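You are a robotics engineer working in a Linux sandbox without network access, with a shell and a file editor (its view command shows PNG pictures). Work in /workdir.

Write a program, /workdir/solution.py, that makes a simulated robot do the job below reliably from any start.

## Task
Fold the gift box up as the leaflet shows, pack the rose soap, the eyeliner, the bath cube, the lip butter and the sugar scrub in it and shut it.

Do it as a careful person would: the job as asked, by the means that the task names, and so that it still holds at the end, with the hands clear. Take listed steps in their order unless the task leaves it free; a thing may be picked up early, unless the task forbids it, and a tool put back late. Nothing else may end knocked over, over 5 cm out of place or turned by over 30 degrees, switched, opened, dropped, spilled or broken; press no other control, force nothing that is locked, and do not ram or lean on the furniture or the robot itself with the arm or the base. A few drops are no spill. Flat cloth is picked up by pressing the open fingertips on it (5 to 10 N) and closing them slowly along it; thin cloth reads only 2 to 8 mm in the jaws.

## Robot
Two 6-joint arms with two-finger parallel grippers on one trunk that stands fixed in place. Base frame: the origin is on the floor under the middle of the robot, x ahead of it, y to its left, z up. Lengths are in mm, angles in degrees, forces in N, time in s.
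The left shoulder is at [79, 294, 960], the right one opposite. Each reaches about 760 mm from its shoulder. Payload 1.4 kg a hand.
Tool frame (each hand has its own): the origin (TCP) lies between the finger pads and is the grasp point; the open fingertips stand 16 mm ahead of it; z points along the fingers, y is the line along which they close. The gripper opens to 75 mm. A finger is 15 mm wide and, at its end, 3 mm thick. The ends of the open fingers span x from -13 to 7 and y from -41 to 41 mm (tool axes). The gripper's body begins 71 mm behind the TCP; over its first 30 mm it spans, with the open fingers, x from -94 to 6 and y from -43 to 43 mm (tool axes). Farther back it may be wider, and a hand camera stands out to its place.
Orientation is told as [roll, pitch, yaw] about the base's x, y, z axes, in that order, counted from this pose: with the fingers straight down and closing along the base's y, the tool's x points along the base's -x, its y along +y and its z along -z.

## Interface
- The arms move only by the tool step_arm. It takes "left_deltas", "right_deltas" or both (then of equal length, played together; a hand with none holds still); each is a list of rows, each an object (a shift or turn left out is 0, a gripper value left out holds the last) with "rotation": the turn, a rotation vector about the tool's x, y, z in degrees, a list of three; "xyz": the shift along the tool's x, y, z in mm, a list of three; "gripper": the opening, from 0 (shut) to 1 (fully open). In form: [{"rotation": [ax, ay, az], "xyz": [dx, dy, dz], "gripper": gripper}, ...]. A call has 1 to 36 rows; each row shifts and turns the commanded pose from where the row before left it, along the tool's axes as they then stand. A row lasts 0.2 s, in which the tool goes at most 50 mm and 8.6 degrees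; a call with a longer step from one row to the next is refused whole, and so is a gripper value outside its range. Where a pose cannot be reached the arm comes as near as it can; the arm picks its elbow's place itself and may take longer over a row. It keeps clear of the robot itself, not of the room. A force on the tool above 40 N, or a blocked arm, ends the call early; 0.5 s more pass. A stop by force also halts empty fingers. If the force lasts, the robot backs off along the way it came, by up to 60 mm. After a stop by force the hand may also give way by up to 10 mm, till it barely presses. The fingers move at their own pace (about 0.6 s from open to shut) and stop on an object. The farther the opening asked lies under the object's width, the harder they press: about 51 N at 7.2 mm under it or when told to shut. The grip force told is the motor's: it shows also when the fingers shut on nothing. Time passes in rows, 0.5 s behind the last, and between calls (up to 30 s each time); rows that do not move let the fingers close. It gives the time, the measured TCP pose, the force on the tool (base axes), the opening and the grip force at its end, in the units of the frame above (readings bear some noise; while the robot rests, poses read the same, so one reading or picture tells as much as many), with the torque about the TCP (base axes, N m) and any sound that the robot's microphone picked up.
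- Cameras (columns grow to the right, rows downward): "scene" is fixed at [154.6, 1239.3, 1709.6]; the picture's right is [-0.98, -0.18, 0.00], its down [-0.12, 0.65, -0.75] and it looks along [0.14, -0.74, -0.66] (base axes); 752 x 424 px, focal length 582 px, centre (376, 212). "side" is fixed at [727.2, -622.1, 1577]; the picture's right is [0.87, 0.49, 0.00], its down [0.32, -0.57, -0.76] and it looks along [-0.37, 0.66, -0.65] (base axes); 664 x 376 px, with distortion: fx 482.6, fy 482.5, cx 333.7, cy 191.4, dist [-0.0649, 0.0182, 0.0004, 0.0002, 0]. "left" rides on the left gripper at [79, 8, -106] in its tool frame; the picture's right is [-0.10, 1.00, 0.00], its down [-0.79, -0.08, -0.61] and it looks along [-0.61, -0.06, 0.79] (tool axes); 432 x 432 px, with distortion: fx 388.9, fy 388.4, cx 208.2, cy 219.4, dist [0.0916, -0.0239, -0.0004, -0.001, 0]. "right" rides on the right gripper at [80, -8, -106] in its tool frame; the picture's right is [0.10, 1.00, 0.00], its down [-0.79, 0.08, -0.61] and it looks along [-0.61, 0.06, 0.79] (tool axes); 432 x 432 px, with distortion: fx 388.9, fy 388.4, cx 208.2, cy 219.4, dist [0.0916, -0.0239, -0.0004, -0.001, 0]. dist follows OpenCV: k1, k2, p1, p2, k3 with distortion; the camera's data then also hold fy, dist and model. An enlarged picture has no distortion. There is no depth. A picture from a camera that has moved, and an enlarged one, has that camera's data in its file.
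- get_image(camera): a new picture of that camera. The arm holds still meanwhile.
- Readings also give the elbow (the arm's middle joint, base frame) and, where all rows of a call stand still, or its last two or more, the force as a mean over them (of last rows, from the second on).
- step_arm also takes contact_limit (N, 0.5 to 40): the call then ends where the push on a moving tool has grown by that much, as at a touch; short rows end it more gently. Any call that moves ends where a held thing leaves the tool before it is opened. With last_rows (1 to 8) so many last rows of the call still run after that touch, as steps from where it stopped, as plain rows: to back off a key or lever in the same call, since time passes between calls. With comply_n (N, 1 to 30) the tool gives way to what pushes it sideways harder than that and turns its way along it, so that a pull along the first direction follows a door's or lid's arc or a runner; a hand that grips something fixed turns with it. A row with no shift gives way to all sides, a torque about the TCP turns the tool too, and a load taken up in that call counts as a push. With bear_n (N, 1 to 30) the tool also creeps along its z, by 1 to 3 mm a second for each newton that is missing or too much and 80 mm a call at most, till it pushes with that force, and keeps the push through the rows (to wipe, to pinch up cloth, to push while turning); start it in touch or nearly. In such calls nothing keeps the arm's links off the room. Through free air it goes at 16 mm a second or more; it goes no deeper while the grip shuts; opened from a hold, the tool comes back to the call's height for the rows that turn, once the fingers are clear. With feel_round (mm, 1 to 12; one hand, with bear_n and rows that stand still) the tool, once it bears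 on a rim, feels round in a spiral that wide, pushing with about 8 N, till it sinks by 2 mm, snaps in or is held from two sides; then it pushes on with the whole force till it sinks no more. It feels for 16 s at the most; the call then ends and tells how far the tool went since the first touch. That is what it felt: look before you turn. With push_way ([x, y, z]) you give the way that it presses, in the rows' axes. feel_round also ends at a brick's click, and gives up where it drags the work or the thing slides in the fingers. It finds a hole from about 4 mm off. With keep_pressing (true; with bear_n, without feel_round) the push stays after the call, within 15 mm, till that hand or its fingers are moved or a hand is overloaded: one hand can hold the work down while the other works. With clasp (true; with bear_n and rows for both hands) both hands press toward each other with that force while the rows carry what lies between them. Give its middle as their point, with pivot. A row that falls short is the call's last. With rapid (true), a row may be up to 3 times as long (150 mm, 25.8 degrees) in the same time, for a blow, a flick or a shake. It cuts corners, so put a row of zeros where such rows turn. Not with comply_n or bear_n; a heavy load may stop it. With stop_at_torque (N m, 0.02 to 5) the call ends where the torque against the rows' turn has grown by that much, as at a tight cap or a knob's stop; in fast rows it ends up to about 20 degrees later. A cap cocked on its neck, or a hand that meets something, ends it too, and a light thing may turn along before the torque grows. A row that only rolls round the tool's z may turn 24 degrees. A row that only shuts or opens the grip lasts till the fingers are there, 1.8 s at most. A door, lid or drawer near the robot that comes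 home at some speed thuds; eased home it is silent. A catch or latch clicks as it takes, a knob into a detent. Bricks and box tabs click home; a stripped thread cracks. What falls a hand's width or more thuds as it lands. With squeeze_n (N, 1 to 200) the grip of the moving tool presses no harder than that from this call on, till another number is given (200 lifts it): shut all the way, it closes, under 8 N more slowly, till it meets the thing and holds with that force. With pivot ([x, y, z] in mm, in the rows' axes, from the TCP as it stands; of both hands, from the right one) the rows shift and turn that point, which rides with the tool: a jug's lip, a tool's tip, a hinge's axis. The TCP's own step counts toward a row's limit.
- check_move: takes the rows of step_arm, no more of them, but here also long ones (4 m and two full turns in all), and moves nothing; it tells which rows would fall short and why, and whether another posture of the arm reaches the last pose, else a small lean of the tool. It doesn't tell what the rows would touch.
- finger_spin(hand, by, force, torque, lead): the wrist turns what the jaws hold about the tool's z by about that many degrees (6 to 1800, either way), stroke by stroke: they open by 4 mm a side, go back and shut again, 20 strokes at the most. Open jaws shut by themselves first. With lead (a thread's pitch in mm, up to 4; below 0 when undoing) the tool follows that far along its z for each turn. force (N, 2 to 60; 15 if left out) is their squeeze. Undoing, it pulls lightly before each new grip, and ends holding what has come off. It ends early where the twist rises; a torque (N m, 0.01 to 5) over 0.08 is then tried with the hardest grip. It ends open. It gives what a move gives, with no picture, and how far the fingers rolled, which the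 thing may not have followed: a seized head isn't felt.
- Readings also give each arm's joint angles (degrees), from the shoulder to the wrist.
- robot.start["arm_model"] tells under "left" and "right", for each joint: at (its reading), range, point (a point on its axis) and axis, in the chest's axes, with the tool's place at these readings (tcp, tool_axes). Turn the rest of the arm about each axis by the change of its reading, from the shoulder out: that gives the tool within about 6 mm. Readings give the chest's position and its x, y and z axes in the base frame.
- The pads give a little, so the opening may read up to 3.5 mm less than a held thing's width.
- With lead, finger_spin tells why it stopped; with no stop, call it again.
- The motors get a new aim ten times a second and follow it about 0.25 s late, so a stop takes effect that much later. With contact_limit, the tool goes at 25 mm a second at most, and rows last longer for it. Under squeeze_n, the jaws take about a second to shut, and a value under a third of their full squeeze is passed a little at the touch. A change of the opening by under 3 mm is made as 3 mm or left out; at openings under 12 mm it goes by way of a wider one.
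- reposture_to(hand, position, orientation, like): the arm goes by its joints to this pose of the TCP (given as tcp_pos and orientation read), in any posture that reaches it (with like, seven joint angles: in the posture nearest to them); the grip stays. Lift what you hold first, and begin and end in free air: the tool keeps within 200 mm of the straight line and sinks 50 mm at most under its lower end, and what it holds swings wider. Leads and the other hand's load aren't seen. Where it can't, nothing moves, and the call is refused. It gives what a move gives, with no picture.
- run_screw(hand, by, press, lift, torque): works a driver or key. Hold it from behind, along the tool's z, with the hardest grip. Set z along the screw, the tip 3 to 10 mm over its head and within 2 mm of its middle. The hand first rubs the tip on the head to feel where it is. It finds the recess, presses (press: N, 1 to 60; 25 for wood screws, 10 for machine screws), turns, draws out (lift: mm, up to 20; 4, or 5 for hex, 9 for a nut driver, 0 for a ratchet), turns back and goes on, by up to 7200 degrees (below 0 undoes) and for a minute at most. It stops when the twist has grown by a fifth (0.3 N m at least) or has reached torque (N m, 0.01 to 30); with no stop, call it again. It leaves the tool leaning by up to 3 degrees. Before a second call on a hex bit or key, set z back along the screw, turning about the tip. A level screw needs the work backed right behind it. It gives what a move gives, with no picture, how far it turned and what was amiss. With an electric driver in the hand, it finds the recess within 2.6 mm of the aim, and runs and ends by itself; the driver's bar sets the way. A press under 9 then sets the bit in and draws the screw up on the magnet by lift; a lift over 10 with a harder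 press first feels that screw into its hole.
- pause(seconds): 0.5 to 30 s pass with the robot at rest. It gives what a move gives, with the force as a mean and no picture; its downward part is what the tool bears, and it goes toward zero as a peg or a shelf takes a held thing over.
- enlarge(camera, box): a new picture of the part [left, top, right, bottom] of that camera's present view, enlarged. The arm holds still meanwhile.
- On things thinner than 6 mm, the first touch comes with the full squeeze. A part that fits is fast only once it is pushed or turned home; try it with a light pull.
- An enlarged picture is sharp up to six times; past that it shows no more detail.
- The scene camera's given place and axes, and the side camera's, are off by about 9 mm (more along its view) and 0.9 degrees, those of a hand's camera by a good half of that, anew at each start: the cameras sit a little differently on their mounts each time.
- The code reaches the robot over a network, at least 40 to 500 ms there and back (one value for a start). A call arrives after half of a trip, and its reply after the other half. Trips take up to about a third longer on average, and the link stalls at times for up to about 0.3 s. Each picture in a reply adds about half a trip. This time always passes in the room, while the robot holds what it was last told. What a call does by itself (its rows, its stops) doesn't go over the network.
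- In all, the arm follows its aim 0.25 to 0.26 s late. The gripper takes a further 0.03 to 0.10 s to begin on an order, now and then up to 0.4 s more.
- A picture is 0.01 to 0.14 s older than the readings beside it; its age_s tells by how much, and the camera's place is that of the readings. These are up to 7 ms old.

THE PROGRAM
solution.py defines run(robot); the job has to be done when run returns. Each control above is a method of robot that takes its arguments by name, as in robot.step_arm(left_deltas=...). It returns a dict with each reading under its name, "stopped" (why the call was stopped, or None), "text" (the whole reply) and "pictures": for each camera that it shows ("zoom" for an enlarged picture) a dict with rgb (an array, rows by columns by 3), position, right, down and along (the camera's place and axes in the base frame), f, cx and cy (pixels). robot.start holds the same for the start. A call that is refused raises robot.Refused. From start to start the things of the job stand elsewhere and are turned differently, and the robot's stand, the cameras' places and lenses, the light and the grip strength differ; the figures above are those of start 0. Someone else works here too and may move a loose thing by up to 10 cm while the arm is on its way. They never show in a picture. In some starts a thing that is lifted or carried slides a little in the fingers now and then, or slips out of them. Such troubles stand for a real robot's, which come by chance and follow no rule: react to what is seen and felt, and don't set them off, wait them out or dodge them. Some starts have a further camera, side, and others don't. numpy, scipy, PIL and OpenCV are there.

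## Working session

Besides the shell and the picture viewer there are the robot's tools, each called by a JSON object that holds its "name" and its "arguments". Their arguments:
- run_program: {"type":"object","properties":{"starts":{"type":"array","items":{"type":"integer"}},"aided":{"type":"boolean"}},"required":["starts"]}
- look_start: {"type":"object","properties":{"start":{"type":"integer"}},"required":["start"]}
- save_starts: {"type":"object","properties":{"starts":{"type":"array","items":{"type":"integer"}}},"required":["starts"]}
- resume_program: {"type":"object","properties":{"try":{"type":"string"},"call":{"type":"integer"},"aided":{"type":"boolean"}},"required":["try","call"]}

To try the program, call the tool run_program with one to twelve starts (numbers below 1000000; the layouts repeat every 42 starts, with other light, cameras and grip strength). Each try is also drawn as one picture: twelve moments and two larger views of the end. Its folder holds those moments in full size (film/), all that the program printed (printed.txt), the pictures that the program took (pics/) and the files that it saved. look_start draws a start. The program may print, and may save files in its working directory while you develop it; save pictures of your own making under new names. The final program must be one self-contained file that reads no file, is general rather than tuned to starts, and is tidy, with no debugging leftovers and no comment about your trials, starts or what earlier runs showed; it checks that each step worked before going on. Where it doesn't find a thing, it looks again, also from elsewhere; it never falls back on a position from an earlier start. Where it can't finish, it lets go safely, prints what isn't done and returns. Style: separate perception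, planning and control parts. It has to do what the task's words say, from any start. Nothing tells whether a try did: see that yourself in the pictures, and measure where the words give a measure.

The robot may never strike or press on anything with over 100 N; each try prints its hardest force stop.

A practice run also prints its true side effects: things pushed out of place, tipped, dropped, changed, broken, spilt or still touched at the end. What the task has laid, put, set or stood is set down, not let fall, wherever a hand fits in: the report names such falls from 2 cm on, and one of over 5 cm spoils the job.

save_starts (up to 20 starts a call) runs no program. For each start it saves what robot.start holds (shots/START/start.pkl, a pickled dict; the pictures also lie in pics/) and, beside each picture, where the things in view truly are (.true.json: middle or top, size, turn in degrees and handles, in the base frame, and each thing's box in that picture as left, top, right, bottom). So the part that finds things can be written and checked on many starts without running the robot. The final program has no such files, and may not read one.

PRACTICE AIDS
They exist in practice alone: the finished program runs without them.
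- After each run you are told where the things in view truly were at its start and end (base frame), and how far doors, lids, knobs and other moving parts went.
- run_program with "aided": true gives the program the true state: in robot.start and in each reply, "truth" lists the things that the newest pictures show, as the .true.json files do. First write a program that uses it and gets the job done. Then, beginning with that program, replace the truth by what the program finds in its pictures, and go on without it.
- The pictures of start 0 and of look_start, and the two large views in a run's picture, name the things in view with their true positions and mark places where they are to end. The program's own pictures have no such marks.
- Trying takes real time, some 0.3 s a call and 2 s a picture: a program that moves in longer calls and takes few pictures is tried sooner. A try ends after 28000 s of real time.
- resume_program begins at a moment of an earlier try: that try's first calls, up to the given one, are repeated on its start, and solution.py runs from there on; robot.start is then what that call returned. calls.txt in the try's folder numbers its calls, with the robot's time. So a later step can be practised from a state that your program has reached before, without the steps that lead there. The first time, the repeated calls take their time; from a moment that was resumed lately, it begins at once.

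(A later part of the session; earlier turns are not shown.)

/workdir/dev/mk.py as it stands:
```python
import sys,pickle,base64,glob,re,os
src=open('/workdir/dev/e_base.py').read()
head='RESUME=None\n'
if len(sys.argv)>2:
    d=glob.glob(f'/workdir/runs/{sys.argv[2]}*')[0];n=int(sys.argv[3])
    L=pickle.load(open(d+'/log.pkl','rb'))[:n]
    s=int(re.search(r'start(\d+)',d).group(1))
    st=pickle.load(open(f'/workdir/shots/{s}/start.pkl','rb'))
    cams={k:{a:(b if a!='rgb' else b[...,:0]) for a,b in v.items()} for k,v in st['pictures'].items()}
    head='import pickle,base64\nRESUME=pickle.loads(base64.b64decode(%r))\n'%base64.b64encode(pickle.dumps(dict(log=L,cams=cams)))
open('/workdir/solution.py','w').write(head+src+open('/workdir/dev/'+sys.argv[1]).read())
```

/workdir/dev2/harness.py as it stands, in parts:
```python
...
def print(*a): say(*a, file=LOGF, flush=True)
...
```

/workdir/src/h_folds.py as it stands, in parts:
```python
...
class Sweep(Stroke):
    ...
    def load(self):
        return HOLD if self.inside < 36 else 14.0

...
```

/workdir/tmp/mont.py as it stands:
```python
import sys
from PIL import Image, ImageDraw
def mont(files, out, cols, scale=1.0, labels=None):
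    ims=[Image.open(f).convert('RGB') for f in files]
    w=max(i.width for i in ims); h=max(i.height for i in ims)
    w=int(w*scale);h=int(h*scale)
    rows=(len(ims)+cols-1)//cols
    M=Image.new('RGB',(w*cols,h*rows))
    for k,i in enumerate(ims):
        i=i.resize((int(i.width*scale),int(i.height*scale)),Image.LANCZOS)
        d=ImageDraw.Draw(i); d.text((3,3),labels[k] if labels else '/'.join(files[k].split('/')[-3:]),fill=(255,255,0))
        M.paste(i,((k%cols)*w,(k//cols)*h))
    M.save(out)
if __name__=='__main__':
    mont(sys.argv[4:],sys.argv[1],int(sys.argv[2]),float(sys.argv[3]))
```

```bash
cd /workdir; for f in dev2/common.py dev2/harness.py dev2/mk.py dev2/x6.py dev2/x7.py dev2/x8.py tmp/fake.py tmp/rl.sh; do echo "#### $f"; cat $f; done
```

```text
#### dev2/common.py
def setup(job):
    v = job.hands.samples['scene']; job.belief.find_blank(v); job.belief.update(v)
    job.leaflet = find_leaflet(v, job.belief.camera(v))[0]; true_gifts(job)
    job.calibrate('left'); job.park('left'); job.calibrate('right'); job.park('right'); true_gifts(job); mark(job, 'calibrated')
def fold(job, name, goal, tries=7, secs=8, place=None):
    flap = FLAPS[name]; h = job.hands; fails = 0
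    for i in range(tries):
        if flap.angle(job.box) >= goal or fails > 1 or secs == []: break
        if place is not None: bring(job, place)
        st = plan_stroke(job.world, flap)
        if st is None: print('NO PLAN', name); break
        job.go(st.side, st.hover); job.look(st.side)
        st = plan_stroke(job.world, flap) or st
        print(type(st).__name__, name, 'ang %.0f in %.0f top %d lean %d flip %d K %.1f' % (st.angle, st.inside, st.top, st.lean, st.flip, job.world.stiffness(st.side, st.start)), 'to %.0f' % st.peak)
        job.stroke(st, (secs.pop(0) if isinstance(secs, list) else secs) if st.peak > 139 else 0)
        job.belief.expect_place(job.box.place, 8, 3); true_angles(job); job.look(st.side)
        fails += flap.angle(job.box) < st.angle + 3
    mark(job, name)
def mstr(job, m): p = m.steps[0].pose; return '%s at %s z %s x %s' % (m.side[0], job.box.local(p.point).astype(int), np.round(p.axes[:, 2] @ job.box.axes, 1), np.round(p.axes[:, 0] @ job.box.axes, 1))
def ear(job, name, peak=150):
    h = job.hands; box = job.box; s = np.sign(PANELS[name].hinge[0])
    if 'front' in name: holds = holds_on(box, 'right', [('inner', -55 * s, -175, 10), ('inner', -20 * s, -185, 10)], 22) + holds_on(box, 'left', [('base', -30 * s, 40, 0), ('back', 0, 125, 0), ('lid', 0, 170, 3)], 22)
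    else: holds = holds_on(box, 'right', [('front', u, -120, 0) for u in (0, -45, 45)], 22)
    t = time.time(); pair = plan_pair(job.world, holds, [m for side in SIGN for m in ear_pushes(box, side, name, peak)])
    if pair is None: return print('NO PLAN', name)
    hold, move = pair; side = move.side; print('ear', name, '%.1fs' % (time.time() - t), mstr(job, hold), mstr(job, move), int(move.cost))
    if job.world.room(hold.side, hold.key_steps(), hold.work) < 0: job.park(side)
    job.hold(hold); job.begin(move)
    h.follow({side: move.steps}); h.wait(2); show(job, side, 'peak')
    back = [s.pressing(NO_FORCE) for s in move.steps[-2:-7:-1]]
    h.follow({side: back + back[-1].line(back[-1].shifted(UP * 60), 2)})
    job.let_go(hold.side); job.belief.expect_place(job.box.place, 8, 3); true_angles(job); job.look(side); mark(job, name)
def bring(job, place, tol=24):
    for _ in range(1):
        d = job.box.place - place
        if np.hypot(*d[:2]) < tol and abs(d[2]) < tol / 3: return
        f = feasible(job.world, drags(job.box, 'left', np.array(place, float)), 10)
        if not f: return print('NO DRAG')
        m = min(f, key=lambda x: x[0])[1]; print('drag', job.box.place, mstr(job, m))
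        if m.room(job.world) < 0: job.park('right')
        job.drag(m); job.look('left'); print('dragged', job.box.place - place); tol = 12
def seat(job, name):
    flap = replace(FLAPS[name], peak=95); st = plan_stroke(job.world, flap)
    if st is None: return print('NO PLAN seat', name)
    job.go(st.side, st.hover); job.look(st.side); st = plan_stroke(job.world, flap) or st
    print('Seat', name, 'ang %.0f in %.0f top %d lean %d' % (st.angle, st.inside, st.top, st.lean))
    job.stroke(st, 2); job.belief.expect_place(job.box.place, 8, 3); true_angles(job); job.look(st.side); mark(job, 'seat ' + name)
def roll(job, shots=False, finish=None):
    h = job.hands; box = job.box
    spots = [('base', u, v, 0.1 * abs(v - 20) + 0.1 * abs(u)) for u in (0, -30, 30) for v in (30, 48)]
    t = time.time(); pair = plan_pair(job.world, holds_on(box, 'left', spots, 26), front_rolls(box, 'right'))
    if pair is None: return print('NO PLAN roll')
    hold, move = pair; print('roll %.1fs' % (time.time() - t), mstr(job, hold), mstr(job, move), move.cost)
    job.park('right'); job.hold(hold); job.begin(move); show(job, 'right', 'begun'); n = len(move.steps) - 1
    for i, (a, b) in enumerate(zip(move.steps, move.steps[1:])):
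        if not h.insist({'right': a.line(b, 4)}, squeeze_n=30): break
        if n - i in (6, 5) and np.linalg.norm(h.reading['right_wrist_force']) < 12: h.settle('right', b, 2.5); show(job, 'right', 'settled')
        if shots and n - i in (4, 1): snap(job, 'scene', 'roll', zoom(job))
    h.wait(2); show(job, 'right', 'held'); job.let_go('left'); job.park('left'); job.last = move.steps[-1].pose.point, move.steps[-1].pose.axes; mark(job, 'pinched')
    if finish: finish(job)
    st = h.step('right'); op = replace(st, opening=40)
    h.insist({'right': [op, op, op] + op.line(op.shifted(UP * 70), 3)}, squeeze_n=200)
    job.belief.expect_place(job.box.place, 8, 3); true_angles(job); job.look('right'); mark(job, 'roll')
def zoom(job, name='scene', r=60, v=-70):
    c = job.belief.camera(job.hands.samples[name]).project(job.box.at(0, v, 30)); return [int(c[0] - r * 1.4), int(c[1] - r), int(c[0] + r * 1.4), int(c[1] + r)]
#### dev2/harness.py


# ---------------- dev harness ----------------
import pickle, time, traceback, sys
np.set_printoptions(precision=1, suppress=True, linewidth=200)
LOGF = open('log.txt', 'w'); say = print
def print(*a): say(*a, file=LOGF, flush=True)
DEV = dict(calls=0, views=[], marks={}, log=[], truth={})
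def tname(n): return n.replace('gift box ','').replace(' wall','').replace('wall ','').replace('lid wing','wing').replace('lid flap','tuck')
def short(n): return ''.join(w[0] for w in n.split()) if ' ' in n else n[:3]
_call0 = Hands._call
def _call(self, tool, **a):
    r = _call0(self, tool, **a); DEV['calls'] += 1
    for t in r.get('truth') or []: DEV['truth'][tname(t['name'])] = dict(t, call=DEV['calls'])
    DEV['log'].append(dict(call=DEV['calls'], tool=tool, r={k: v for k, v in self.reading.items() if k not in ('pictures', 'arm_model')}))
    if r.get('stopped') or 'out of reach' in r.get('text', ''): print('  STOP', DEV['calls'], str(r['stopped'])[:90], [x[:150] for x in r['text'].split('\n') if 'reach' in x])
    snd = [x for x in r.get('text', '').split('\n') if any(w in x.lower() for w in ('sound', 'click', 'thud', 'heard'))]
    if snd: print('  SOUND', DEV['calls'], snd)
    return r
Hands._call = _call
def tangles(): return {n: t['now'] for n, t in DEV['truth'].items() if 'now' in t}
def tplace():
    g = DEV['truth'].get('gift box'); return np.array([*g['centre'][:2], g['yaw']]) if g else np.zeros(3)
def tstr():
    g = DEV['truth'].get('gift box')
    if not g: return ''
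    return '%d,%d,%d%s ' % (*tplace(), ' T%d' % g['tilt'] if g['tilt'] else '') + ' '.join('%s=%.0f%s' % (short(n), a, '' if DEV['truth'][n]['call'] == DEV['calls'] else '?') for n, a in sorted(tangles().items()) if abs(a) > 1.5 and (DEV['truth'][n]['call'] == DEV['calls'] or VERBOSE > 1))
def show(job, side, tag=''):
    h = job.hands; P = h.pose(side); p = job.box.local(P.point); y = P.axes[:, 1]
    print(' ', tag, '#%d t%.0f' % (DEV['calls'], h.reading['time']), side[0], p, 'tilt%.1f' % np.degrees(np.arcsin(y[2] * np.sign(y @ (P.point - job.box.centre)))), 'F', np.round(h.reading[side + '_wrist_force']).astype(int), 'w%.1f/%.0f g%.0f' % (h.width(side), h.jaws[side], h.reading[side + '_grip_force']), '|', tstr())
VERBOSE = 1
JOB = []
_follow0 = Hands.follow
def _follow(self, ways, **k):
    r = _follow0(self, ways, **k)
    if JOB and VERBOSE > 0 and max(map(len, ways.values())) > 2:
        for side in ways: show(JOB[0], side, sys._getframe(1).f_code.co_name[:6])
    return r
Hands.follow = _follow
_play0 = Hands._play
def _play(self, ways, **k):
    r = _play0(self, ways, **k)
    if not r and 'body' in self.reading['text']:
        for side, w in ways.items():
            d = np.array([beyond_trunk(arm_spheres(side, a, o))[~UPPER_ARM] - RADII[~UPPER_ARM] for a, o in w]); i = d.min(0).argmin()
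            print('   trunk', d.min(1), 'sphere', (SPHERE_CENTRE[~UPPER_ARM][i] - ZERO_HAND.point) @ ZERO_HAND.axes, SPHERE_LINK[~UPPER_ARM][i], 'aim', w[-1][0])
    return r
Hands._play = _play
_view0 = Hands._view
def _view(self, name, picture):
    v = _view0(self, name, picture); v.call = DEV['calls']; v.meta = {k: x for k, x in picture.items() if k != 'rgb'}; v.jpg = cv2.imencode('.png', picture['rgb'])[1]
    return v
Hands._view = _view
_update0 = Belief.update
def _update(self, view, *a, **k):
    rec = dict(call=view.call, name=view.name, meta=view.meta, png=view.jpg, postures=view.postures, openings=view.openings, mean=self.mean.copy(), cov=self.covariance.copy(), args=(a, k), truth=copy.deepcopy(DEV['truth']))
    DEV['views'].append(rec); s = _update0(self, view, *a, **k); rec['after'] = self.mean.copy(); rec['share'] = s
    if VERBOSE > 0:
        T = tangles(); d = ' '.join('%s%+.0f' % (short(n), self.box[n] - T[n]) for n in T if n in INDEX and DEV['truth'][n]['call'] == DEV['calls'] and abs(self.box[n] - T[n]) > 4)
        print('  look #%d %s %.2f' % (view.call, view.name, s), self.box.place - tplace(), d)
    return s
Belief.update = _update
def mark(job, tag):
    h = job.hands
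    DEV['marks'][DEV['calls']] = pickle.dumps(dict(tag=tag, mean=job.belief.mean, cov=job.belief.covariance, aims=h.aims, trims=h.trims, jaws=h.jaws, truth=DEV['truth'],
        reading={k: v for k, v in h.reading.items() if k not in ('pictures', 'arm_model', 'truth')}, start=DEV['start'],
        gifts=[dict(vars(g)) for g in job.gifts], job={k: v for k, v in vars(job).items() if k not in ('belief', 'hands', 'gifts')}))
    print('MARK', tag, DEV['calls'], 't%.0f' % h.reading['time'], tstr())
class _Start:
    def __init__(s, robot, start): s.robot, s.start, s.Refused = robot, start, robot.Refused
    def __getattr__(s, k): return getattr(s.robot, k)
def begin(robot, cls):
    if RESUME is None:
        st = robot.start
        DEV['start'] = {**{k: v for k, v in st.items() if k not in ('pictures', 'arm_model', 'truth')}, 'pictures': {n: {**p, 'rgb': p['rgb'].shape} for n, p in st['pictures'].items()}}
        for t in st.get('truth') or []: DEV['truth'][tname(t['name'])] = dict(t, call=0)
        return cls(robot)
    R = pickle.loads(RESUME[1]); DEV['calls'] = RESUME[0]; DEV['start'] = R['start']; DEV['truth'] = R['truth']
    job = cls(_Start(robot, {**R['start'], 'pictures': {n: {**p, 'rgb': np.zeros(p['rgb'], np.uint8)} for n, p in R['start']['pictures'].items()}}))
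    h = job.hands; h.reading.update(R['reading']); h.reading.update(robot.start); h.aims, h.trims, h.jaws = R['aims'], R['trims'], R['jaws']
    job.belief.mean, job.belief.covariance = R['mean'], R['cov']; vars(job).update(R['job'])
    for g, d in zip(job.gifts, R['gifts']): vars(g).update(d)
    return job
def true_gifts(job):
    for g in job.gifts:
        t = DEV['truth'].get(g.name)
        if t: g.place = np.array([*t['centre'][:2], t['yaw']]) + np.r_[(job.box.place - tplace())[:2], 0]; g.level = t['foot_top_z'][0]
def true_angles(job, spread=2):
    for n, a in tangles().items():
        if n in INDEX and abs(job.box[n] - a) > 1.5 and DEV['truth'][n]['call'] == DEV['calls']: job.belief.expect_angle(n, a, spread)
def dump():
    pickle.dump({k: DEV[k] for k in ('views', 'marks', 'log')}, open('dev.pkl', 'wb'))
def wrap_run(body, cls):
    def run(robot):
        try: JOB.append(begin(robot, cls)); body(JOB[0])
        except Exception: print(traceback.format_exc()); say(traceback.format_exc()[-300:])
        finally: dump()
    return run
def snap(job, name, tag, box=None):
    h = job.hands; r = h._call('enlarge', camera=name, box=box) if box else h._call('get_image', camera=name)
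    DEV['snaps'] = DEV.get('snaps', 0) + 1
    cv2.imwrite('s%03d_%s.png' % (DEV['snaps'], tag), r['pictures']['zoom' if box else name]['rgb'][..., ::-1])
#### dev2/mk.py
import sys,pickle,glob
src=''.join(open(f).read() for f in sorted(glob.glob('/workdir/src/*.py')))
if len(sys.argv)>1:
    res=None
    if len(sys.argv)>2:
        d=[f'/workdir/runs/{sys.argv[2]}']
        M=pickle.load(open(d[0]+'/dev.pkl','rb'))['marks'];n=int(sys.argv[3]);res=(n,M[n])
    src+=open('/workdir/dev2/harness.py').read()+'RESUME=%r\n'%(res,)+open('/workdir/dev2/common.py').read()+open('/workdir/dev2/'+sys.argv[1]).read()
open('/workdir/solution.py','w').write(src);compile(src,'s','exec')
#### dev2/x6.py
P1 = (408, 110, 8)
def body(job):
    if RESUME is None: setup(job)
    y0 = job.box.place[1]
    fold(job, 'inner', 14, place=P1)
    for name in ('left side', 'right side'): fold(job, name, 82, 7, [5, 5], place=P1)
    for name in ('left back ear', 'right back ear', 'right front ear', 'left front ear'):
        for _ in range(2):
            if job.box[name] < 65: bring(job, P1); ear(job, name)
    if y0 < 133:
        job.park('right')
        for name in ('left side', 'right side'): seat(job, name)
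    roll(job)
run = wrap_run(body, Folder)
#### dev2/x7.py
def finish(job):
    h = job.hands; box = job.box
    def do(tag, tilt, force, sq, z=None):
        here = h.step('right'); p = Pose(flat(here.pose.point, z + TABLE_Z if z else here.pose.point[2]), job.last[1]).turned(-box.axes[:, 0] * tilt, here.pose.point)
        st = Step(p, 0, -force * UP); h.insist({'right': here.line(st, 4) + [st] * 2}, squeeze_n=sq); print(tag)
    do('relax', 0, 0, 11)
    do('tilt', 10, 0, 11)
    do('lower', 10, 12, 11, 14)
    do('press', 10, 22, 22)
    snap(job, 'scene', 'roll', zoom(job, r=40))
    do('press more', 14, 30, 35)
def body(job):
    roll(job, finish=finish); snap(job, 'scene', 'roll', zoom(job, r=40))
run = wrap_run(body, Folder)
#### dev2/x8.py
def body(job):
    h = job.hands; box = job.box
    def do(tag, tilt, force, sq, z=None):
        here = h.step('right'); p = Pose(flat(here.pose.point, z + TABLE_Z if z else here.pose.point[2]), job.last[1]).turned(-box.axes[:, 0] * tilt, here.pose.point)
        st = Step(p, 0, -force * UP); h.insist({'right': here.line(st, 4) + [st] * 2}, squeeze_n=sq); print(tag)
    do('relax', 0, 5, 14)
    for s in (-1, 1):
        best = None; box = job.box; inward = -s * box.axes[:, 0]
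        for v, yaw, lean in itertools.product((40, 0, 65), range(0, 360, 30), (0, 15, -15, 30)):
            ax = hand_axes(heading(yaw), 0, lean); lead = max(finger_lead(ax, inward, 12), 0)
            steps = [fingertip_at(box.at(s * (u + lead), v, 44), ax, inward, f) for u, f in ((98, 0), (86, 0), (83, 2), (82, 4), (82, 6))]
            m = Move('left', steps[0].shifted(UP * 60), steps, ('left side', 'right side'), lead + 0.3 * abs(lean) + 0.1 * abs(v - 40) + 0.05 * job.world.effort('left', steps[0]))
            if (best is None or m.cost < best.cost) and m.room(job.world) > 0: best = m
        if best is None: print('NO PUSH'); continue
        print('push', mstr(job, best)); job.begin(best); h.follow({'left': best.steps + best.steps[-1:] * 2}); h.follow({'left': best.steps[::-1] + [best.hover]})
    do('after', 0, 0, 11)
    do('tilt', 6, 15, 14, 14)
    do('press', 6, 28, 28)
    do('back', 0, 0, 28)
    st = h.step('right'); op = replace(st, opening=30)
    h.insist({'right': [op, op, op]}, squeeze_n=200); op = replace(st, opening=60); h.insist({'right': [op] * 3 + op.line(op.shifted(UP * 70), 3)})
    true_angles(job); job.belief.expect_place(job.box.place, 8, 3); job.look('right'); mark(job, 'roll')
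run = wrap_run(body, Folder)
#### tmp/fake.py
# dry run with a perfect fake robot (no pictures of use)
import sys,runpy,pickle,numpy as np,os,json,glob
os.chdir('/workdir/tmp')
G=runpy.run_path('/workdir/solution.py');G=G['Hands'].__init__.__globals__
s=int(sys.argv[1]);st=pickle.load(open(f'/workdir/shots/{s}/start.pkl','rb'))
T={}
for f in glob.glob(f'/workdir/shots/{s}/pics/*.true.json'):
    for t in json.load(open(f))['things']: T[t['name']]=t
st['truth']=list(T.values())
class R:
    Refused=RuntimeError
    def __init__(s):
        s.start=st;s.r={k:v for k,v in st.items() if k not in('pictures','truth')};s.r['stopped']=None;s.r['text']=''
        if G.get('RESUME'): s.r.update(pickle.loads(G['RESUME'][1])['reading']);s.start=dict(s.r)
        s.p={h:G['hand_pose'](h,np.delete(np.array(s.r[h+'_joint angles']),2)).backed(16) for h in('left','right')}
    def step_arm(s,**k):
        for h in s.p:
            rows=k.get(h+'_deltas',[]);assert len(rows)<=36
            for r in rows:
                p=s.p[h];s.p[h]=G['Pose'](p.at(np.array(r['xyz'])),p.axes@G['turn'](r['rotation']))
                if 'gripper' in r: s.r[h+'_width']=75*r['gripper']
                q=G['solve_joints'](h,s.p[h].backed(-16));s.r[h+'_joint angles']=list(np.insert(q,2,0))
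                if G['joint_room'](q)<0: print('LIMIT',q)
        s.r['time']+=.2*max(len(k.get(h+'_deltas',[])) for h in s.p)+.7;return dict(s.r)
    def get_image(s,camera): return dict(s.r,pictures={camera:st['pictures'][camera]})
    def enlarge(s,camera,box): return dict(s.r,pictures={'zoom':st['pictures'][camera]})
    def pause(s,seconds): return dict(s.r)
G['Worker'].look=lambda *a,**k:0.9
_f=G['Folder'].stroke
def _st(job,st,*a):
    _f(job,st,*a)
    for c in st.flap.creases: job.belief.expect_angle(c,(G['rest_angle'](st.peak)+2)/len(st.flap.creases),2)
G['Folder'].stroke=_st;G['true_angles']=lambda *a:0
_b=G['Folder'].begin
def _bg(job,m):
    _b(job,m)
    if len(m.work)==1 and 'ear' in m.work[0]: job.belief.expect_angle(m.work[0],87,2)
G['Folder'].begin=_bg
G['run'](R())
#### tmp/rl.sh
#!/bin/bash
# tmp/rl.sh run pattern n
grep -A60 "^$2" /workdir/runs/$1/log.txt | grep -v -E "look #|move #|touch #" | sed -E 's/ \| [0-9]*,[0-9]*,[-0-9]*/|/; s/ +/ /g; s/[lr]be=[0-9]* ?//g; s/insist //; s/ t[0-9]+ / /' | tail -${3:-16} | cut -c1-140
```

```bash
cd /workdir; ls runs | tail -20; ls start0/pics; ls pics | head; ls tmp | head -100; ls runs/037_start4 runs/038_start4; bash tmp/rl.sh 038_start4 "relax" 40
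```

```text
030_start15
030_start18
030_start25
031_start15
031_start18
031_start25
032_start28
032_start41
033_start4
033_start41
034_start4
034_start41
035_start18
035_start28
035_start41
036_start18
036_start4
036_start41
037_start4
038_start4
000_left.json
000_left.png
000_right.json
000_right.png
000_scene.json
000_scene.png
000_side.json
000_side.png
dev.pkl
e_fit0.py
fake.py
fits2.pkl
lay0.png
lay1.png
layouts.pkl
lg.sh
lib.py
log.txt
m.png
m2.png
mont.py
outl.pkl
rl.sh
s001_roll.png
s002_roll.png
s003_roll.png
s004_roll.png
s005_roll.png
s006_roll.png
s007_roll.png
s008_roll.png
s009_roll.png
s010_roll.png
steps.py
t1.py
t10.py
t11.py
t12.py
t13.py
t14.py
t15.py
t16.py
t17.py
t18.py
t19.py
t2.py
t20.py
t21.py
t22.py
t23.py
t24.py
t25.py
t3.py
t4.py
t5.py
t6.py
t7.py
t8.py
t9.py
tiltmap.py
util.py
wl.py
runs/037_start4:
calls.txt
dev.pkl
film
film.png
log.txt
pics
printed.txt
s001_roll.png
s002_roll.png
solution.py

runs/038_start4:
calls.txt
dev.pkl
film
film.png
log.txt
pics
printed.txt
solution.py
relax
push l at [-103 62 44] z [ 0. 0. -1.] x [-0.1 -1. 0. ]
 body #256 l [-79.8 63.5 43.6] tilt-1.5 F [-3 -1 1] w0.0/0 g41| fro=90 inn=119 lfe=90 ls=88 rfe=90 rs=88 top=61
 body #257 l [-106. 62.3 101.3] tilt0.5 F [ 0 0 -1] w0.0/0 g41| fro=90 inn=119 lfe=90 ls=88 rfe=90 rs=88 top=61
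push l at [108 66 45] z [ 0.3 -0. -1. ] x [-1. 0.1 -0.3]
 body #261 l [91.8 66.6 45.8] tilt0.7 F [3 2 3] w0.0/0 g41| fro=90 inn=119 lfe=90 ls=88 rfe=90 rs=88 top=61
 body #262 l [108.7 64.2 103.9] tilt0.3 F [-1 0 -1] w0.0/0 g41| fro=90 inn=119 lfe=90 ls=88 rfe=90 rs=88 top=61
 #263 r [ 0.1 -92.6 16.1] tilt1.4 F [0 1 4] w8.8/0 g14| fro=90 inn=119 lfe=90 ls=88 rfe=90 rs=88 top=61
after
 #264 r [ -1.1 -92. 9.2] tilt5.6 F [-1 -1 16] w11.2/0 g13| fro=90 inn=119 lfe=90 ls=88 rfe=90 rs=88 top=61
tilt
 #265 r [ -3.4 -93.9 1.8] tilt5.9 F [-2 -3 30] w10.5/0 g26| fro=90 inn=118 lfe=90 ls=88 rfe=90 rs=88 top=61
press
 #266 r [ -0.1 -92.3 7. ] tilt0.4 F [-4 0 11] w8.7/0 g28| fro=90 inn=118 lfe=90 ls=88 rfe=90 rs=88 top=61
back
 #267 r [ 1.1 -97.7 6.3] tilt2.0 F [0 1 4] w29.6/30 g0| fro=89 inn=112 lfe=90 ls=88 rfe=90 rs=88 top=53
 #268 r [ 2.1 -102.4 69.9] tilt3.4 F [-1 -1 0] w59.7/60 g0| fro=52 inn=70 lfe=88 ls=83 rfe=88 rs=85 top=35
MARK roll 269 425,105,6 fro=52 inn=70 lfe=88 ls=83 rfe=88 rs=85 top=35
```

View /workdir/start0/pics/000_side.png

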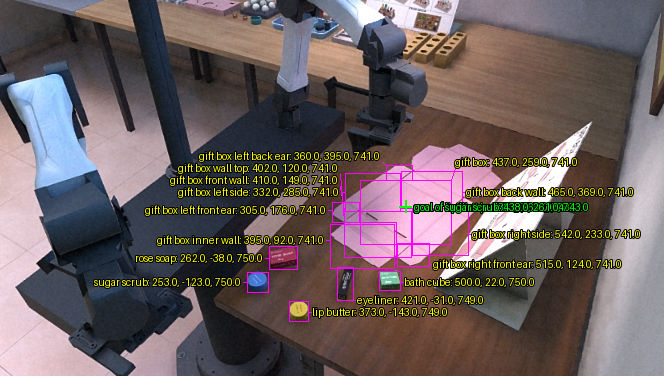

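```bash
cd /workdir; python3 tmp/mont.py tmp/m.png 2 1.0 runs/037_start4/s001_roll.png runs/037_start4/s002_roll.png; python3 - <<'E'
import pickle
D=pickle.load(open('/workdir/runs/038_start4/dev.pkl','rb'))
for l in D['log']:
    if l['call'] in (263,):
        for t in l['r']['truth']: print(t)
        print(l['r']['text'][:1500])
E
```

```text
{'name': 'gift box', 'centre': [423.0, 111.0, 741.0], 'size': [163.0, 173.0, 3.0], 'yaw': 6.0, 'tilt': 0, 'foot_top_z': [740.0, 743.0]}
{'name': 'rose soap', 'centre': [372.0, -152.0, 750.0], 'size': [60.0, 40.0, 20.0], 'yaw': -37.0, 'tilt': 0, 'foot_top_z': [740.0, 760.0]}
{'name': 'gift box inside', 'top': [423.0, 113.0, 743.0], 'size': [136.0, 136.0], 'yaw': 6.0}
{'name': 'bath cube', 'centre': [518.0, -200.0, 750.0], 'size': [40.0, 36.0, 20.0], 'yaw': 8.0, 'tilt': 0, 'foot_top_z': [740.0, 760.0]}
{'name': 'lip butter', 'centre': [617.0, -216.0, 749.0], 'size': [38.0, 38.0, 19.0], 'yaw': -14.0, 'tilt': 0, 'foot_top_z': [740.0, 759.0]}
{'name': 'sugar scrub', 'centre': [325.0, -222.0, 750.0], 'size': [42.0, 42.0, 20.0], 'yaw': 90.0, 'tilt': 0, 'foot_top_z': [740.0, 760.0]}
{'name': 'gift box inner wall', 'centre': [431.0, 32.0, 772.0], 'handles': [[431.0, 32.0, 753.0]], 'moves': 'turns', 'axis': [-1.0, -0.1, 0.0], 'pivot': [431.0, 32.0, 798.0], 'now': 118.7, 'shut_open': [90.0, 0.0]}
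{'name': 'gift box front wall', 'centre': [432.0, 26.0, 768.0], 'moves': 'turns', 'axis': [-1.0, -0.1, 0.0], 'pivot': [432.0, 25.0, 741.0], 'now': 90.5, 'shut_open': [90.0, 0.0]}
{'name': 'gift box wall top', 'centre': [431.0, 29.0, 796.0], 'moves': 'turns', 'axis': [-1.0, -0.1, 0.0], 'pivot': [432.0, 26.0, 795.0], 'now': 60.8, 'shut_open': [90.0, 0.0]}
{'name': 'gift box left front ear', 'centre': [378.0, 24.0, 769.0], 'handles': [[401.0, 26.0, 759.0]], 'moves': 'turns', 'axis': [-0.03, 0.0, 1.0], 'pivot': [349.0, 21.0, 769.0], 'now': 90.0, 'shut_open': [90.0, 0.0]}
{'name': 'gift box right front ear', 'centre': [484.0, 34.0, 769.0], 'handles': [[461.0, 32.0, 765.0]], 'moves': 'turns', 'axis': [-0.03, 0.0, -1.0], 'pivot': [513.0, 37.0, 769.0], 'now': 90.0, 'shut_open': [90.0, 0.0]}
{'name': 'gift box right back ear', 'centre': [468.0, 202.0, 769.0], 'handles': [[445.0, 202.0, 765.0]], 'moves': 'turns', 'axis': [0.03, 0.0, 1.0], 'pivot': [497.0, 202.0, 769.0], 'now': 84.5, 'shut_open': [90.0, 0.0]}
{'name': 'gift box left side', 'centre': [341.0, 103.0, 768.0], 'moves': 'turns', 'axis': [-0.1, 1.0, 0.0], 'pivot': [342.0, 104.0, 741.0], 'now': 88.0, 'shut_open': [90.0, 0.0]}
{'name': 'gift box right side', 'centre': [505.0, 119.0, 768.0], 'moves': 'turns', 'axis': [0.1, -1.0, 0.0], 'pivot': [504.0, 119.0, 741.0], 'now': 88.1, 'shut_open': [90.0, 0.0]}
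{'name': 'gift box back wall', 'centre': [412.0, 224.0, 741.0], 'moves': 'turns', 'axis': [1.0, 0.1, 0.0], 'pivot': [415.0, 198.0, 741.0], 'now': 0.0, 'shut_open': [90.0, 0.0]}
{'name': 'box leaflet', 'centre': [687.0, 223.0, 873.0], 'size': [420.0, 193.0, 265.0], 'yaw': -73.0, 'tilt': 0, 'foot_top_z': [740.0, 1005.0]}
time: 553.9
left_tcp_pos: [518.0, 194.3, 856.9]
left_orientation: [0.2, -14.3, 0.7]
left_wrist_force: [-0.2, -0.2, -1.1]
left_mean force: [-0.08, -0.09, -1.16]
left_moment: [0.0, -0.01, 0.03]
left_width: 0.0
left_grip_force: 40.9
left_joint angles: [13.0, 44.8, 0.0, 69.5, 51.8, 93.5, 13.3]
left_elbow: [260.8, 253.9, 1147.1]
right_tcp_pos: [420.3, 29.6, 773.2]
right_orientation: [-1.6, -16.6, 4.9]
right_wrist_force: [-0.5, 0.9, 3.7]
right_mean force: [-1.23, 0.63, 3.57]
right_moment: [0.13, 0.02, 0.1]
right_width: 8.8
right_grip_force: 14.4
right_joint angles: [43.3, 55.3, 0.0, 70.1, 42.4, 101.5, 37.4]
right_elbow: [233.0, -137.9, 1109.9]
right joints allow a turn about the tool's z of: [80.0, -160.0]
chest position: [-0.1, 0.2, 960.0]
chest axes: [[1.0, 0.0, 0.0001], [0.0, 1.0, 0.0], [-0.0001, 0.0, 1.0]]
```

View /workdir/tmp/m.png

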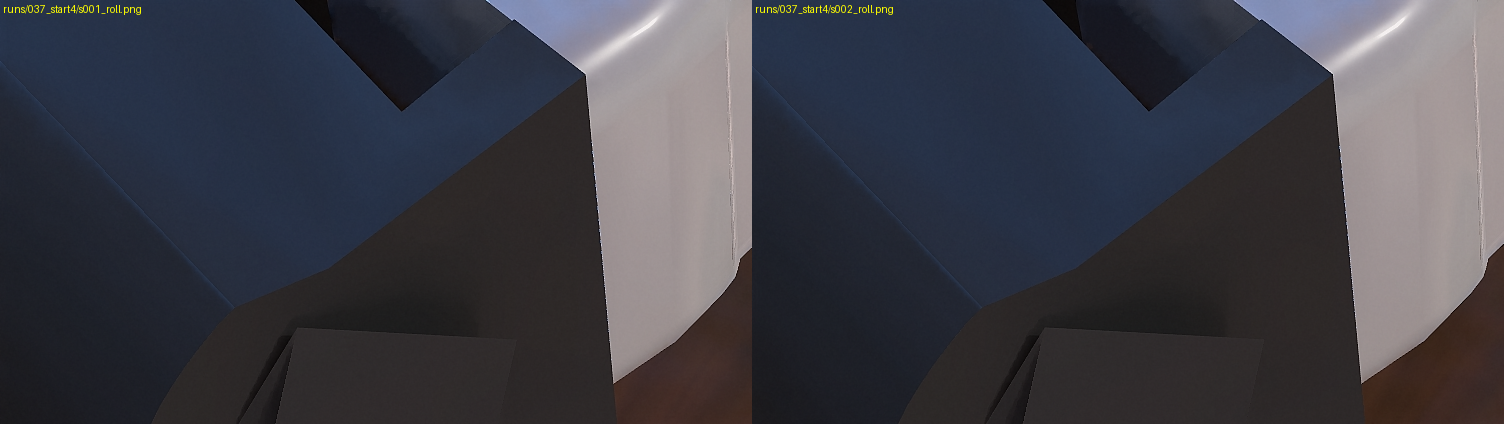

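```bash
cd /workdir; cat > tmp/t26.py <<'E'
import pickle,sys
D=pickle.load(open(f'/workdir/runs/{sys.argv[1]}/dev.pkl','rb'))
a,b=int(sys.argv[2]),int(sys.argv[3])
N=['front wall','wall top','inner wall','left side','right side','left front ear','right front ear']
last=None
for l in D['log']:
    if a<=l['call']<=b:
        T={t['name'].replace('gift box ',''):t for t in l['r']['truth']}
        row=[T[n]['now'] if n in T else None for n in N]
        if row!=last: print(l['call'],l['tool'][:4],row,l['r']['right_width'],l['r']['right_grip_force'],l['r']['right_wrist_force'],T.get('gift box',{}).get('tilt'))
        last=row
E
python3 tmp/t26.py 037_start4 228 300; python3 tmp/t26.py 036_start41 0 400 | tail -16; python3 tmp/t26.py 036_start18 0 400 | tail -14
```

```text
228 step [0.0, -0.3, 13.4, 83.0, 84.8, None, 88.5] 0.0 41.4 [-1.8, -1.2, 4.2] 0
229 step [0.0, -0.3, 13.4, 83.0, 84.8, 91.2, None] 0.0 41.3 [1.5, -1.1, -0.1] 0
230 step [5.1, 7.4, 30.0, None, 84.8, 91.2, 88.5] 0.0 41.6 [1.5, -1.2, -1.6] 0
231 step [31.0, 5.3, 23.3, None, 84.8, 91.2, 88.5] 0.0 41.8 [-1.8, -5.2, 1.3] 0
232 step [55.0, 2.3, 18.9, None, 84.8, 91.2, 88.5] 0.0 41.6 [-2.0, -4.0, 1.1] 0
233 step [85.4, 2.3, 18.9, None, 84.8, 91.2, 88.9] 0.0 41.3 [1.9, -3.5, -3.3] 0
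234 step [40.0, 2.2, 18.9, None, 84.8, 91.2, 88.6] 0.0 41.5 [0.5, 0.2, 1.1] 0
235 step [40.0, 2.2, 18.9, 83.0, 84.8, 91.2, None] 0.0 41.9 [0.1, 0.4, -0.3] 0
237 step [47.7, 2.2, 18.9, None, 84.8, 91.2, 88.6] 60.5 0.1 [1.3, -0.1, -0.6] 0
238 step [68.4, 3.4, 20.8, None, 84.8, 91.2, 88.6] 60.5 0.0 [1.9, -1.3, -2.5] 0
239 step [86.2, 5.4, 24.8, None, 84.8, 91.2, 89.1] 60.5 0.0 [-1.7, -2.5, 1.2] 0
240 step [90.9, 13.0, 38.4, None, 84.6, 94.6, 96.7] 53.4 0.1 [-0.4, -2.8, 0.5] 0
241 step [90.9, 13.1, 39.3, None, 84.6, 94.8, 97.0] 53.6 0.0 [-3.0, -3.3, 2.2] 0
242 step [90.9, 13.4, 40.0, None, 84.6, 94.8, 97.0] 53.6 0.0 [-2.7, -2.5, 1.4] 0
243 step [91.1, 35.4, 46.2, None, 84.5, 97.0, 99.8] 49.6 0.1 [-4.2, -2.7, 2.9] 0
244 step [91.1, 39.6, 46.2, None, 84.4, 97.0, 99.8] 49.6 0.4 [-1.8, -2.2, 4.2] 0
245 step [90.8, 38.7, 77.9, None, 84.4, 93.7, 95.1] 44.5 0.1 [-3.7, -2.6, 5.3] 0
246 step [90.6, 33.8, 102.0, None, 84.5, 91.9, 91.9] 32.0 13.2 [-3.6, -1.7, 17.3] 0
247 step [89.4, 42.6, 113.2, None, 86.0, 89.5, 89.5] 21.1 23.2 [-4.7, -1.9, 24.9] 0
248 step [90.5, 58.2, 121.2, None, 87.6, 90.0, 90.0] 8.5 28.6 [-3.0, -0.3, 6.1] 0
249 paus [90.5, 58.8, 120.6, None, 87.7, 90.0, 90.0] 8.5 28.9 [-3.1, -0.3, 5.8] 0
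250 step [90.5, 59.1, 120.4, 87.8, 87.8, 90.0, 90.0] 8.5 29.3 [-2.4, -1.0, 8.9] 0
251 step [90.5, 59.3, 120.1, 87.9, 87.9, 90.0, 90.0] 8.5 28.6 [-1.8, -1.7, 8.6] 0
252 step [90.5, 60.0, 119.5, 87.9, 87.9, 90.0, 90.0] 8.8 13.3 [-3.4, 0.0, 6.3] 0
253 step [90.5, 60.4, 119.1, 87.9, 87.9, 90.0, 90.0] 13.3 15.0 [-1.6, -2.3, 3.7] 0
254 step [90.5, 60.6, 118.9, 88.0, 88.0, 90.0, 90.0] 13.9 14.7 [-2.8, -1.6, 18.8] 0
255 step [90.5, 60.9, 118.6, 88.0, 88.0, 90.0, 90.0] 13.4 21.0 [-2.4, -2.1, 27.0] 0
256 enla [90.5, 61.0, 118.6, 88.0, 88.0, 90.0, 90.0] 13.4 21.0 [-2.4, -2.1, 27.0] 0
257 step [90.5, 61.8, 117.8, 88.0, 88.0, 90.0, 90.0] 15.0 38.3 [2.5, -2.6, 34.0] 0
258 step [87.4, 40.9, 100.7, 87.0, 87.0, 89.3, 89.3] 40.1 0.4 [1.2, 1.2, -0.2] 12
236 step [69.3, 3.2, 20.7, None, 82.3, 85.2, 85.6] 59.8 0.0 [-1.3, -2.1, 0.6] 0
237 step [86.7, 5.2, 24.7, None, 82.1, 88.9, 89.0] 59.8 0.2 [-1.6, -1.8, 1.4] 0
238 step [91.4, 12.5, 38.3, None, 82.0, 97.3, 98.5] 53.5 0.0 [-1.4, -3.8, 1.2] 0
239 step [91.4, 12.5, 38.4, None, 82.0, 97.3, 98.5] 53.8 0.3 [-1.2, -2.7, 2.4] 0
240 step [91.4, 12.5, 39.1, None, 82.0, 97.0, 98.1] 53.8 0.4 [-1.6, -1.4, 2.6] 0
241 step [91.4, 12.5, 39.7, None, 82.0, 97.0, 98.1] 53.8 0.8 [-0.3, -1.5, 2.0] 0
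242 step [91.5, 23.3, 60.4, None, 81.9, 98.1, 99.4] 49.0 0.4 [-4.7, -3.4, 4.2] 0
243 step [90.7, 18.0, 97.5, None, 82.2, 91.9, 92.0] 42.8 0.0 [-3.7, -3.4, 5.9] 0
244 enla [90.7, 18.0, 97.4, None, 82.2, 91.8, 92.0] 42.8 0.0 [-3.7, -3.4, 5.9] 0
245 step [90.5, 19.0, 108.3, None, 83.0, 91.1, 91.2] 33.5 17.6 [-3.1, -0.8, 19.0] 0
246 step [89.5, 24.0, 114.2, None, 84.2, 89.5, 89.5] 27.5 27.2 [-4.7, -0.9, 28.2] 0
247 step [89.5, 33.1, 116.7, None, 85.5, 89.6, 89.6] 22.8 26.1 [-5.5, -1.0, 24.6] 0
248 enla [89.5, 34.7, 116.7, None, 85.7, 89.6, 89.6] 22.8 26.1 [-5.5, -1.0, 24.6] 0
249 paus [90.5, 58.3, 121.1, None, 87.6, 90.0, 90.0] 8.5 27.9 [-4.0, -1.1, 15.3] 0
250 step [51.7, 27.4, 69.6, None, 84.9, 83.3, 83.4] 40.5 0.1 [-1.1, -1.0, -1.0] 0
251 step [51.7, 27.4, 69.5, None, 84.9, 83.2, 83.4] 40.5 0.1 [-0.1, 0.0, -1.2] 0
260 step [67.6, 4.6, 21.9, 82.9, None, 90.7, 86.1] 60.1 0.3 [1.3, -1.8, -0.9] 0
261 step [85.1, 6.4, 25.4, 82.9, None, 90.7, 88.9] 60.1 0.1 [-1.5, -0.8, 0.8] 0
262 step [90.6, 13.3, 37.6, 82.9, None, 91.8, 92.1] 54.0 0.0 [-1.5, -3.9, 0.0] 0
263 step [91.3, 33.4, 47.2, 82.7, None, 98.6, 101.2] 49.0 0.0 [-2.9, -4.8, 2.5] 0
264 step [91.3, 35.9, 47.3, 82.7, None, 98.6, 101.2] 49.0 0.1 [-1.0, -1.8, 2.7] 0
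265 step [91.0, 35.1, 47.1, 82.7, None, 96.0, 97.8] 49.3 0.1 [-4.5, -3.3, 3.1] 0
266 step [90.8, 37.9, 75.7, 82.9, None, 93.9, 94.4] 43.2 0.2 [-3.9, -4.3, 2.4] 0
267 enla [90.8, 37.9, 75.6, 82.9, None, 93.9, 94.4] 43.2 0.2 [-3.9, -4.3, 2.4] 0
268 step [90.6, 32.5, 99.9, 83.7, None, 92.0, 92.1] 32.0 3.0 [1.9, 1.6, 14.8] 0
269 step [89.2, 36.3, 110.8, 85.1, None, 89.5, 89.5] 23.8 24.3 [-1.2, -1.1, 21.5] 0
270 step [89.7, 47.3, 117.5, 86.7, None, 89.6, 89.6] 15.8 22.2 [2.1, 3.0, 15.6] 0
271 enla [89.9, 48.4, 119.1, 86.8, None, 89.6, 89.6] 15.8 22.2 [2.1, 3.0, 15.6] 0
272 paus [90.5, 58.9, 120.5, 87.7, None, 90.0, 90.0] 8.3 27.1 [1.2, 1.4, 13.8] 0
273 step [51.6, 29.2, 68.1, 83.1, None, 88.0, 85.5] 40.3 0.1 [-3.8, -3.6, -0.1] 0
```

```bash
cd /workdir; for r in 035_start18 035_start28 035_start41 034_start4 034_start41; do echo $r; python3 tmp/t26.py $r 0 500 | awk '{f=$3; gsub(/[\[,]/,"",f); if (f+0>3) print}' | tail -14; done
```

```text
035_start18
265 step [90.7, 5.8, 25.0, 70.9, None, 93.1, 91.2] 50.0 0.0 [-2.8, -2.8, 1.1] 0
266 step [95.8, 13.7, 38.3, 70.9, None, 107.4, 123.6] 50.0 0.1 [-1.7, -3.4, 2.2] 0
268 step [98.3, 21.6, 43.3, 71.3, None, 118.2, 136.0] 49.7 0.0 [-0.6, -7.8, 9.5] 0
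269 enla [98.3, 21.9, 43.3, 71.3, None, 118.2, 136.1] 49.7 0.0 [-0.6, -7.8, 9.5] 0
270 step [98.7, 24.4, 44.9, 72.4, None, 121.3, 134.3] 45.4 0.2 [3.3, -8.3, 24.5] 0
271 enla [98.6, 24.6, 45.0, 72.5, None, 121.5, 134.0] 45.4 0.2 [3.3, -8.3, 24.5] 0
272 step [98.5, 26.7, 46.6, 73.6, None, 123.9, 130.2] 33.5 0.1 [1.5, -7.1, 29.7] 0
273 enla [98.4, 26.9, 46.8, 73.7, None, 124.1, 129.9] 33.5 0.1 [1.5, -7.1, 29.7] 0
274 step [98.0, 32.3, 42.8, 74.6, None, 126.1, 128.4] 20.2 9.4 [3.6, -0.3, 34.7] 0
275 enla [98.0, 32.6, 42.5, 74.7, None, 126.2, 128.5] 20.2 9.4 [3.6, -0.3, 34.7] 0
276 step [97.9, 39.3, 36.6, 75.4, None, 129.3, 130.3] 0.0 37.9 [-1.9, -2.3, 36.5] 0
277 enla [97.9, 39.3, 36.6, 75.4, None, 129.3, 130.4] 0.0 37.9 [-1.9, -2.3, 36.5] 0
278 step [55.8, 17.8, 24.0, 73.2, None, 80.4, 80.6] 40.0 0.1 [-4.4, -3.3, -0.2] 0
279 step [55.8, 17.8, 24.0, 73.2, None, 80.2, 80.5] 40.0 0.1 [-1.3, -1.9, 0.1] 0
035_start28
035_start41
232 step [90.6, 6.8, 23.5, 78.7, None, 91.2, 91.2] 49.8 0.1 [-0.4, -1.4, 1.4] 0
233 step [95.0, 17.3, 39.1, 77.7, None, 118.7, 124.3] 49.5 0.0 [3.5, -2.0, 2.3] 0
234 enla [95.0, 17.5, 39.6, 77.5, None, 118.8, 124.5] 49.5 0.0 [3.5, -2.0, 2.3] 0
235 step [96.8, 37.5, 39.8, 76.1, None, 125.5, 135.8] 49.5 0.1 [-0.1, -5.0, 7.7] 0
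236 enla [96.8, 37.5, 39.8, 76.1, None, 125.5, 135.5] 49.5 0.1 [-0.1, -5.0, 7.7] 0
237 step [97.2, 38.5, 39.8, 76.7, None, 127.1, 133.6] 45.0 0.0 [2.7, -7.8, 22.8] 0
238 enla [97.1, 38.7, 39.8, 76.8, None, 127.2, 133.0] 45.0 0.0 [2.7, -7.8, 22.8] 0
239 step [96.9, 40.0, 40.2, 77.5, None, 128.7, 131.2] 33.2 0.0 [3.7, -3.0, 29.9] 0
240 enla [96.9, 40.1, 40.2, 77.6, None, 128.9, 131.3] 33.2 0.0 [3.7, -3.0, 29.9] 0
241 step [96.9, 48.8, 30.3, 77.9, None, 132.1, 133.1] 20.0 9.0 [0.7, -2.0, 33.8] 0
242 enla [96.8, 49.0, 30.1, 77.9, None, 132.2, 133.1] 20.0 9.0 [0.7, -2.0, 33.8] 0
243 step [96.7, 59.2, 18.7, 78.7, None, 135.3, 135.8] 0.0 38.4 [2.2, 1.4, 37.0] 0
245 step [55.4, 29.0, 20.1, 77.8, 78.6, 83.9, None] 40.0 0.1 [-2.2, -2.5, -0.8] 0
246 step [55.4, 29.0, 20.1, 77.8, None, 83.8, 82.7] 40.0 0.0 [-0.5, -1.3, -0.2] 0
034_start4
239 step [97.9, 25.3, 49.4, 74.3, None, 121.9, 128.8] 49.6 0.1 [3.8, -13.4, 22.2] 0
240 step [97.8, 26.8, 49.4, 74.9, None, 123.2, 127.6] 49.6 0.1 [4.3, -12.6, 21.7] 0
241 enla [97.8, 27.2, 49.4, 75.0, None, 123.6, 127.2] 49.6 0.1 [4.3, -12.6, 21.7] 0
242 step [97.7, 28.4, 50.0, 75.7, None, 125.4, 128.3] 45.1 0.1 [3.8, -9.9, 32.9] 0
243 step [97.1, 28.8, 50.5, 75.8, None, 125.7, 126.6] 45.6 0.1 [0.8, -3.2, 13.0] 0
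244 step [96.6, 28.6, 50.9, 75.7, None, 124.2, 122.7] 45.4 0.0 [5.0, 0.1, 12.6] 0
245 step [95.6, 28.8, 50.5, None, 76.8, 120.5, 117.0] 45.4 0.1 [2.5, -1.5, 10.8] 0
246 step [95.9, 28.4, 51.4, None, 77.0, 119.3, 124.0] 45.4 0.1 [2.8, -0.2, 10.7] 0
247 enla [95.8, 28.4, 51.6, None, 76.9, 119.3, 123.5] 45.4 0.1 [2.8, -0.2, 10.7] 0
248 step [95.9, 28.0, 55.2, None, 77.1, 120.9, 124.9] 34.2 2.9 [0.5, -3.1, 32.0] 0
249 enla [95.8, 28.0, 55.4, None, 77.2, 121.0, 125.0] 34.2 2.9 [0.5, -3.1, 32.0] 0
250 step [94.5, 32.9, 47.2, None, 78.4, 114.8, 114.4] 18.0 0.1 [-1.9, -1.3, 12.2] 0
251 step [56.0, 15.8, 29.8, 74.3, 78.6, None, 83.4] 40.0 0.1 [-3.2, -3.3, -0.7] 0
252 step [55.7, 15.8, 29.8, 74.2, 76.5, 79.6, 83.2] 40.0 0.1 [-2.5, -2.0, -0.1] 0
034_start41
185 step [96.4, 21.9, 51.1, 74.7, None, 113.7, 127.4] 49.5 0.0 [-0.2, -10.6, 16.1] 0
186 step [96.4, 22.9, 52.1, 75.3, None, 114.9, 126.7] 49.5 0.0 [0.4, -9.9, 14.9] 0
187 step [96.5, 24.2, 52.7, 75.8, None, 116.1, 125.8] 49.5 0.1 [4.2, -7.5, 16.1] 0
188 step [96.1, 25.4, 52.9, 76.2, None, 116.5, 123.0] 49.5 0.0 [2.9, -7.1, 14.4] 0
189 enla [96.1, 25.6, 52.9, 76.3, None, 116.6, 122.6] 49.5 0.0 [2.9, -7.1, 14.4] 0
190 step [95.9, 26.2, 55.2, 77.2, None, 118.0, 122.0] 46.0 0.0 [2.3, -8.2, 28.5] 0
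191 step [95.8, 26.2, 56.4, 77.6, None, 118.4, 122.4] 46.0 0.0 [1.2, -8.6, 29.0] 0
192 step [95.7, 26.5, 57.2, 77.9, None, 118.9, 122.8] 46.0 0.0 [4.5, -8.1, 29.6] 0
193 step [95.5, 27.1, 57.4, 78.3, None, 119.4, 123.2] 46.0 0.1 [3.7, -7.9, 29.9] 0
194 step [95.4, 27.7, 57.6, 78.6, None, 119.8, 123.5] 46.0 0.0 [2.4, -9.2, 29.7] 0
195 enla [95.4, 27.9, 57.6, 78.7, None, 119.9, 123.6] 46.0 0.0 [2.4, -9.2, 29.7] 0
196 step [94.6, 26.8, 60.2, 79.0, None, 119.3, 120.0] 34.8 2.6 [2.3, -1.4, 14.6] 0
197 step [54.9, 13.1, 32.7, 78.0, None, 81.9, 84.5] 39.8 0.1 [-1.1, -0.1, -1.8] 0
198 step [54.7, 13.1, 32.7, 78.0, 79.3, 81.7, 84.3] 39.8 0.1 [-1.3, -0.3, -0.7] 0
```

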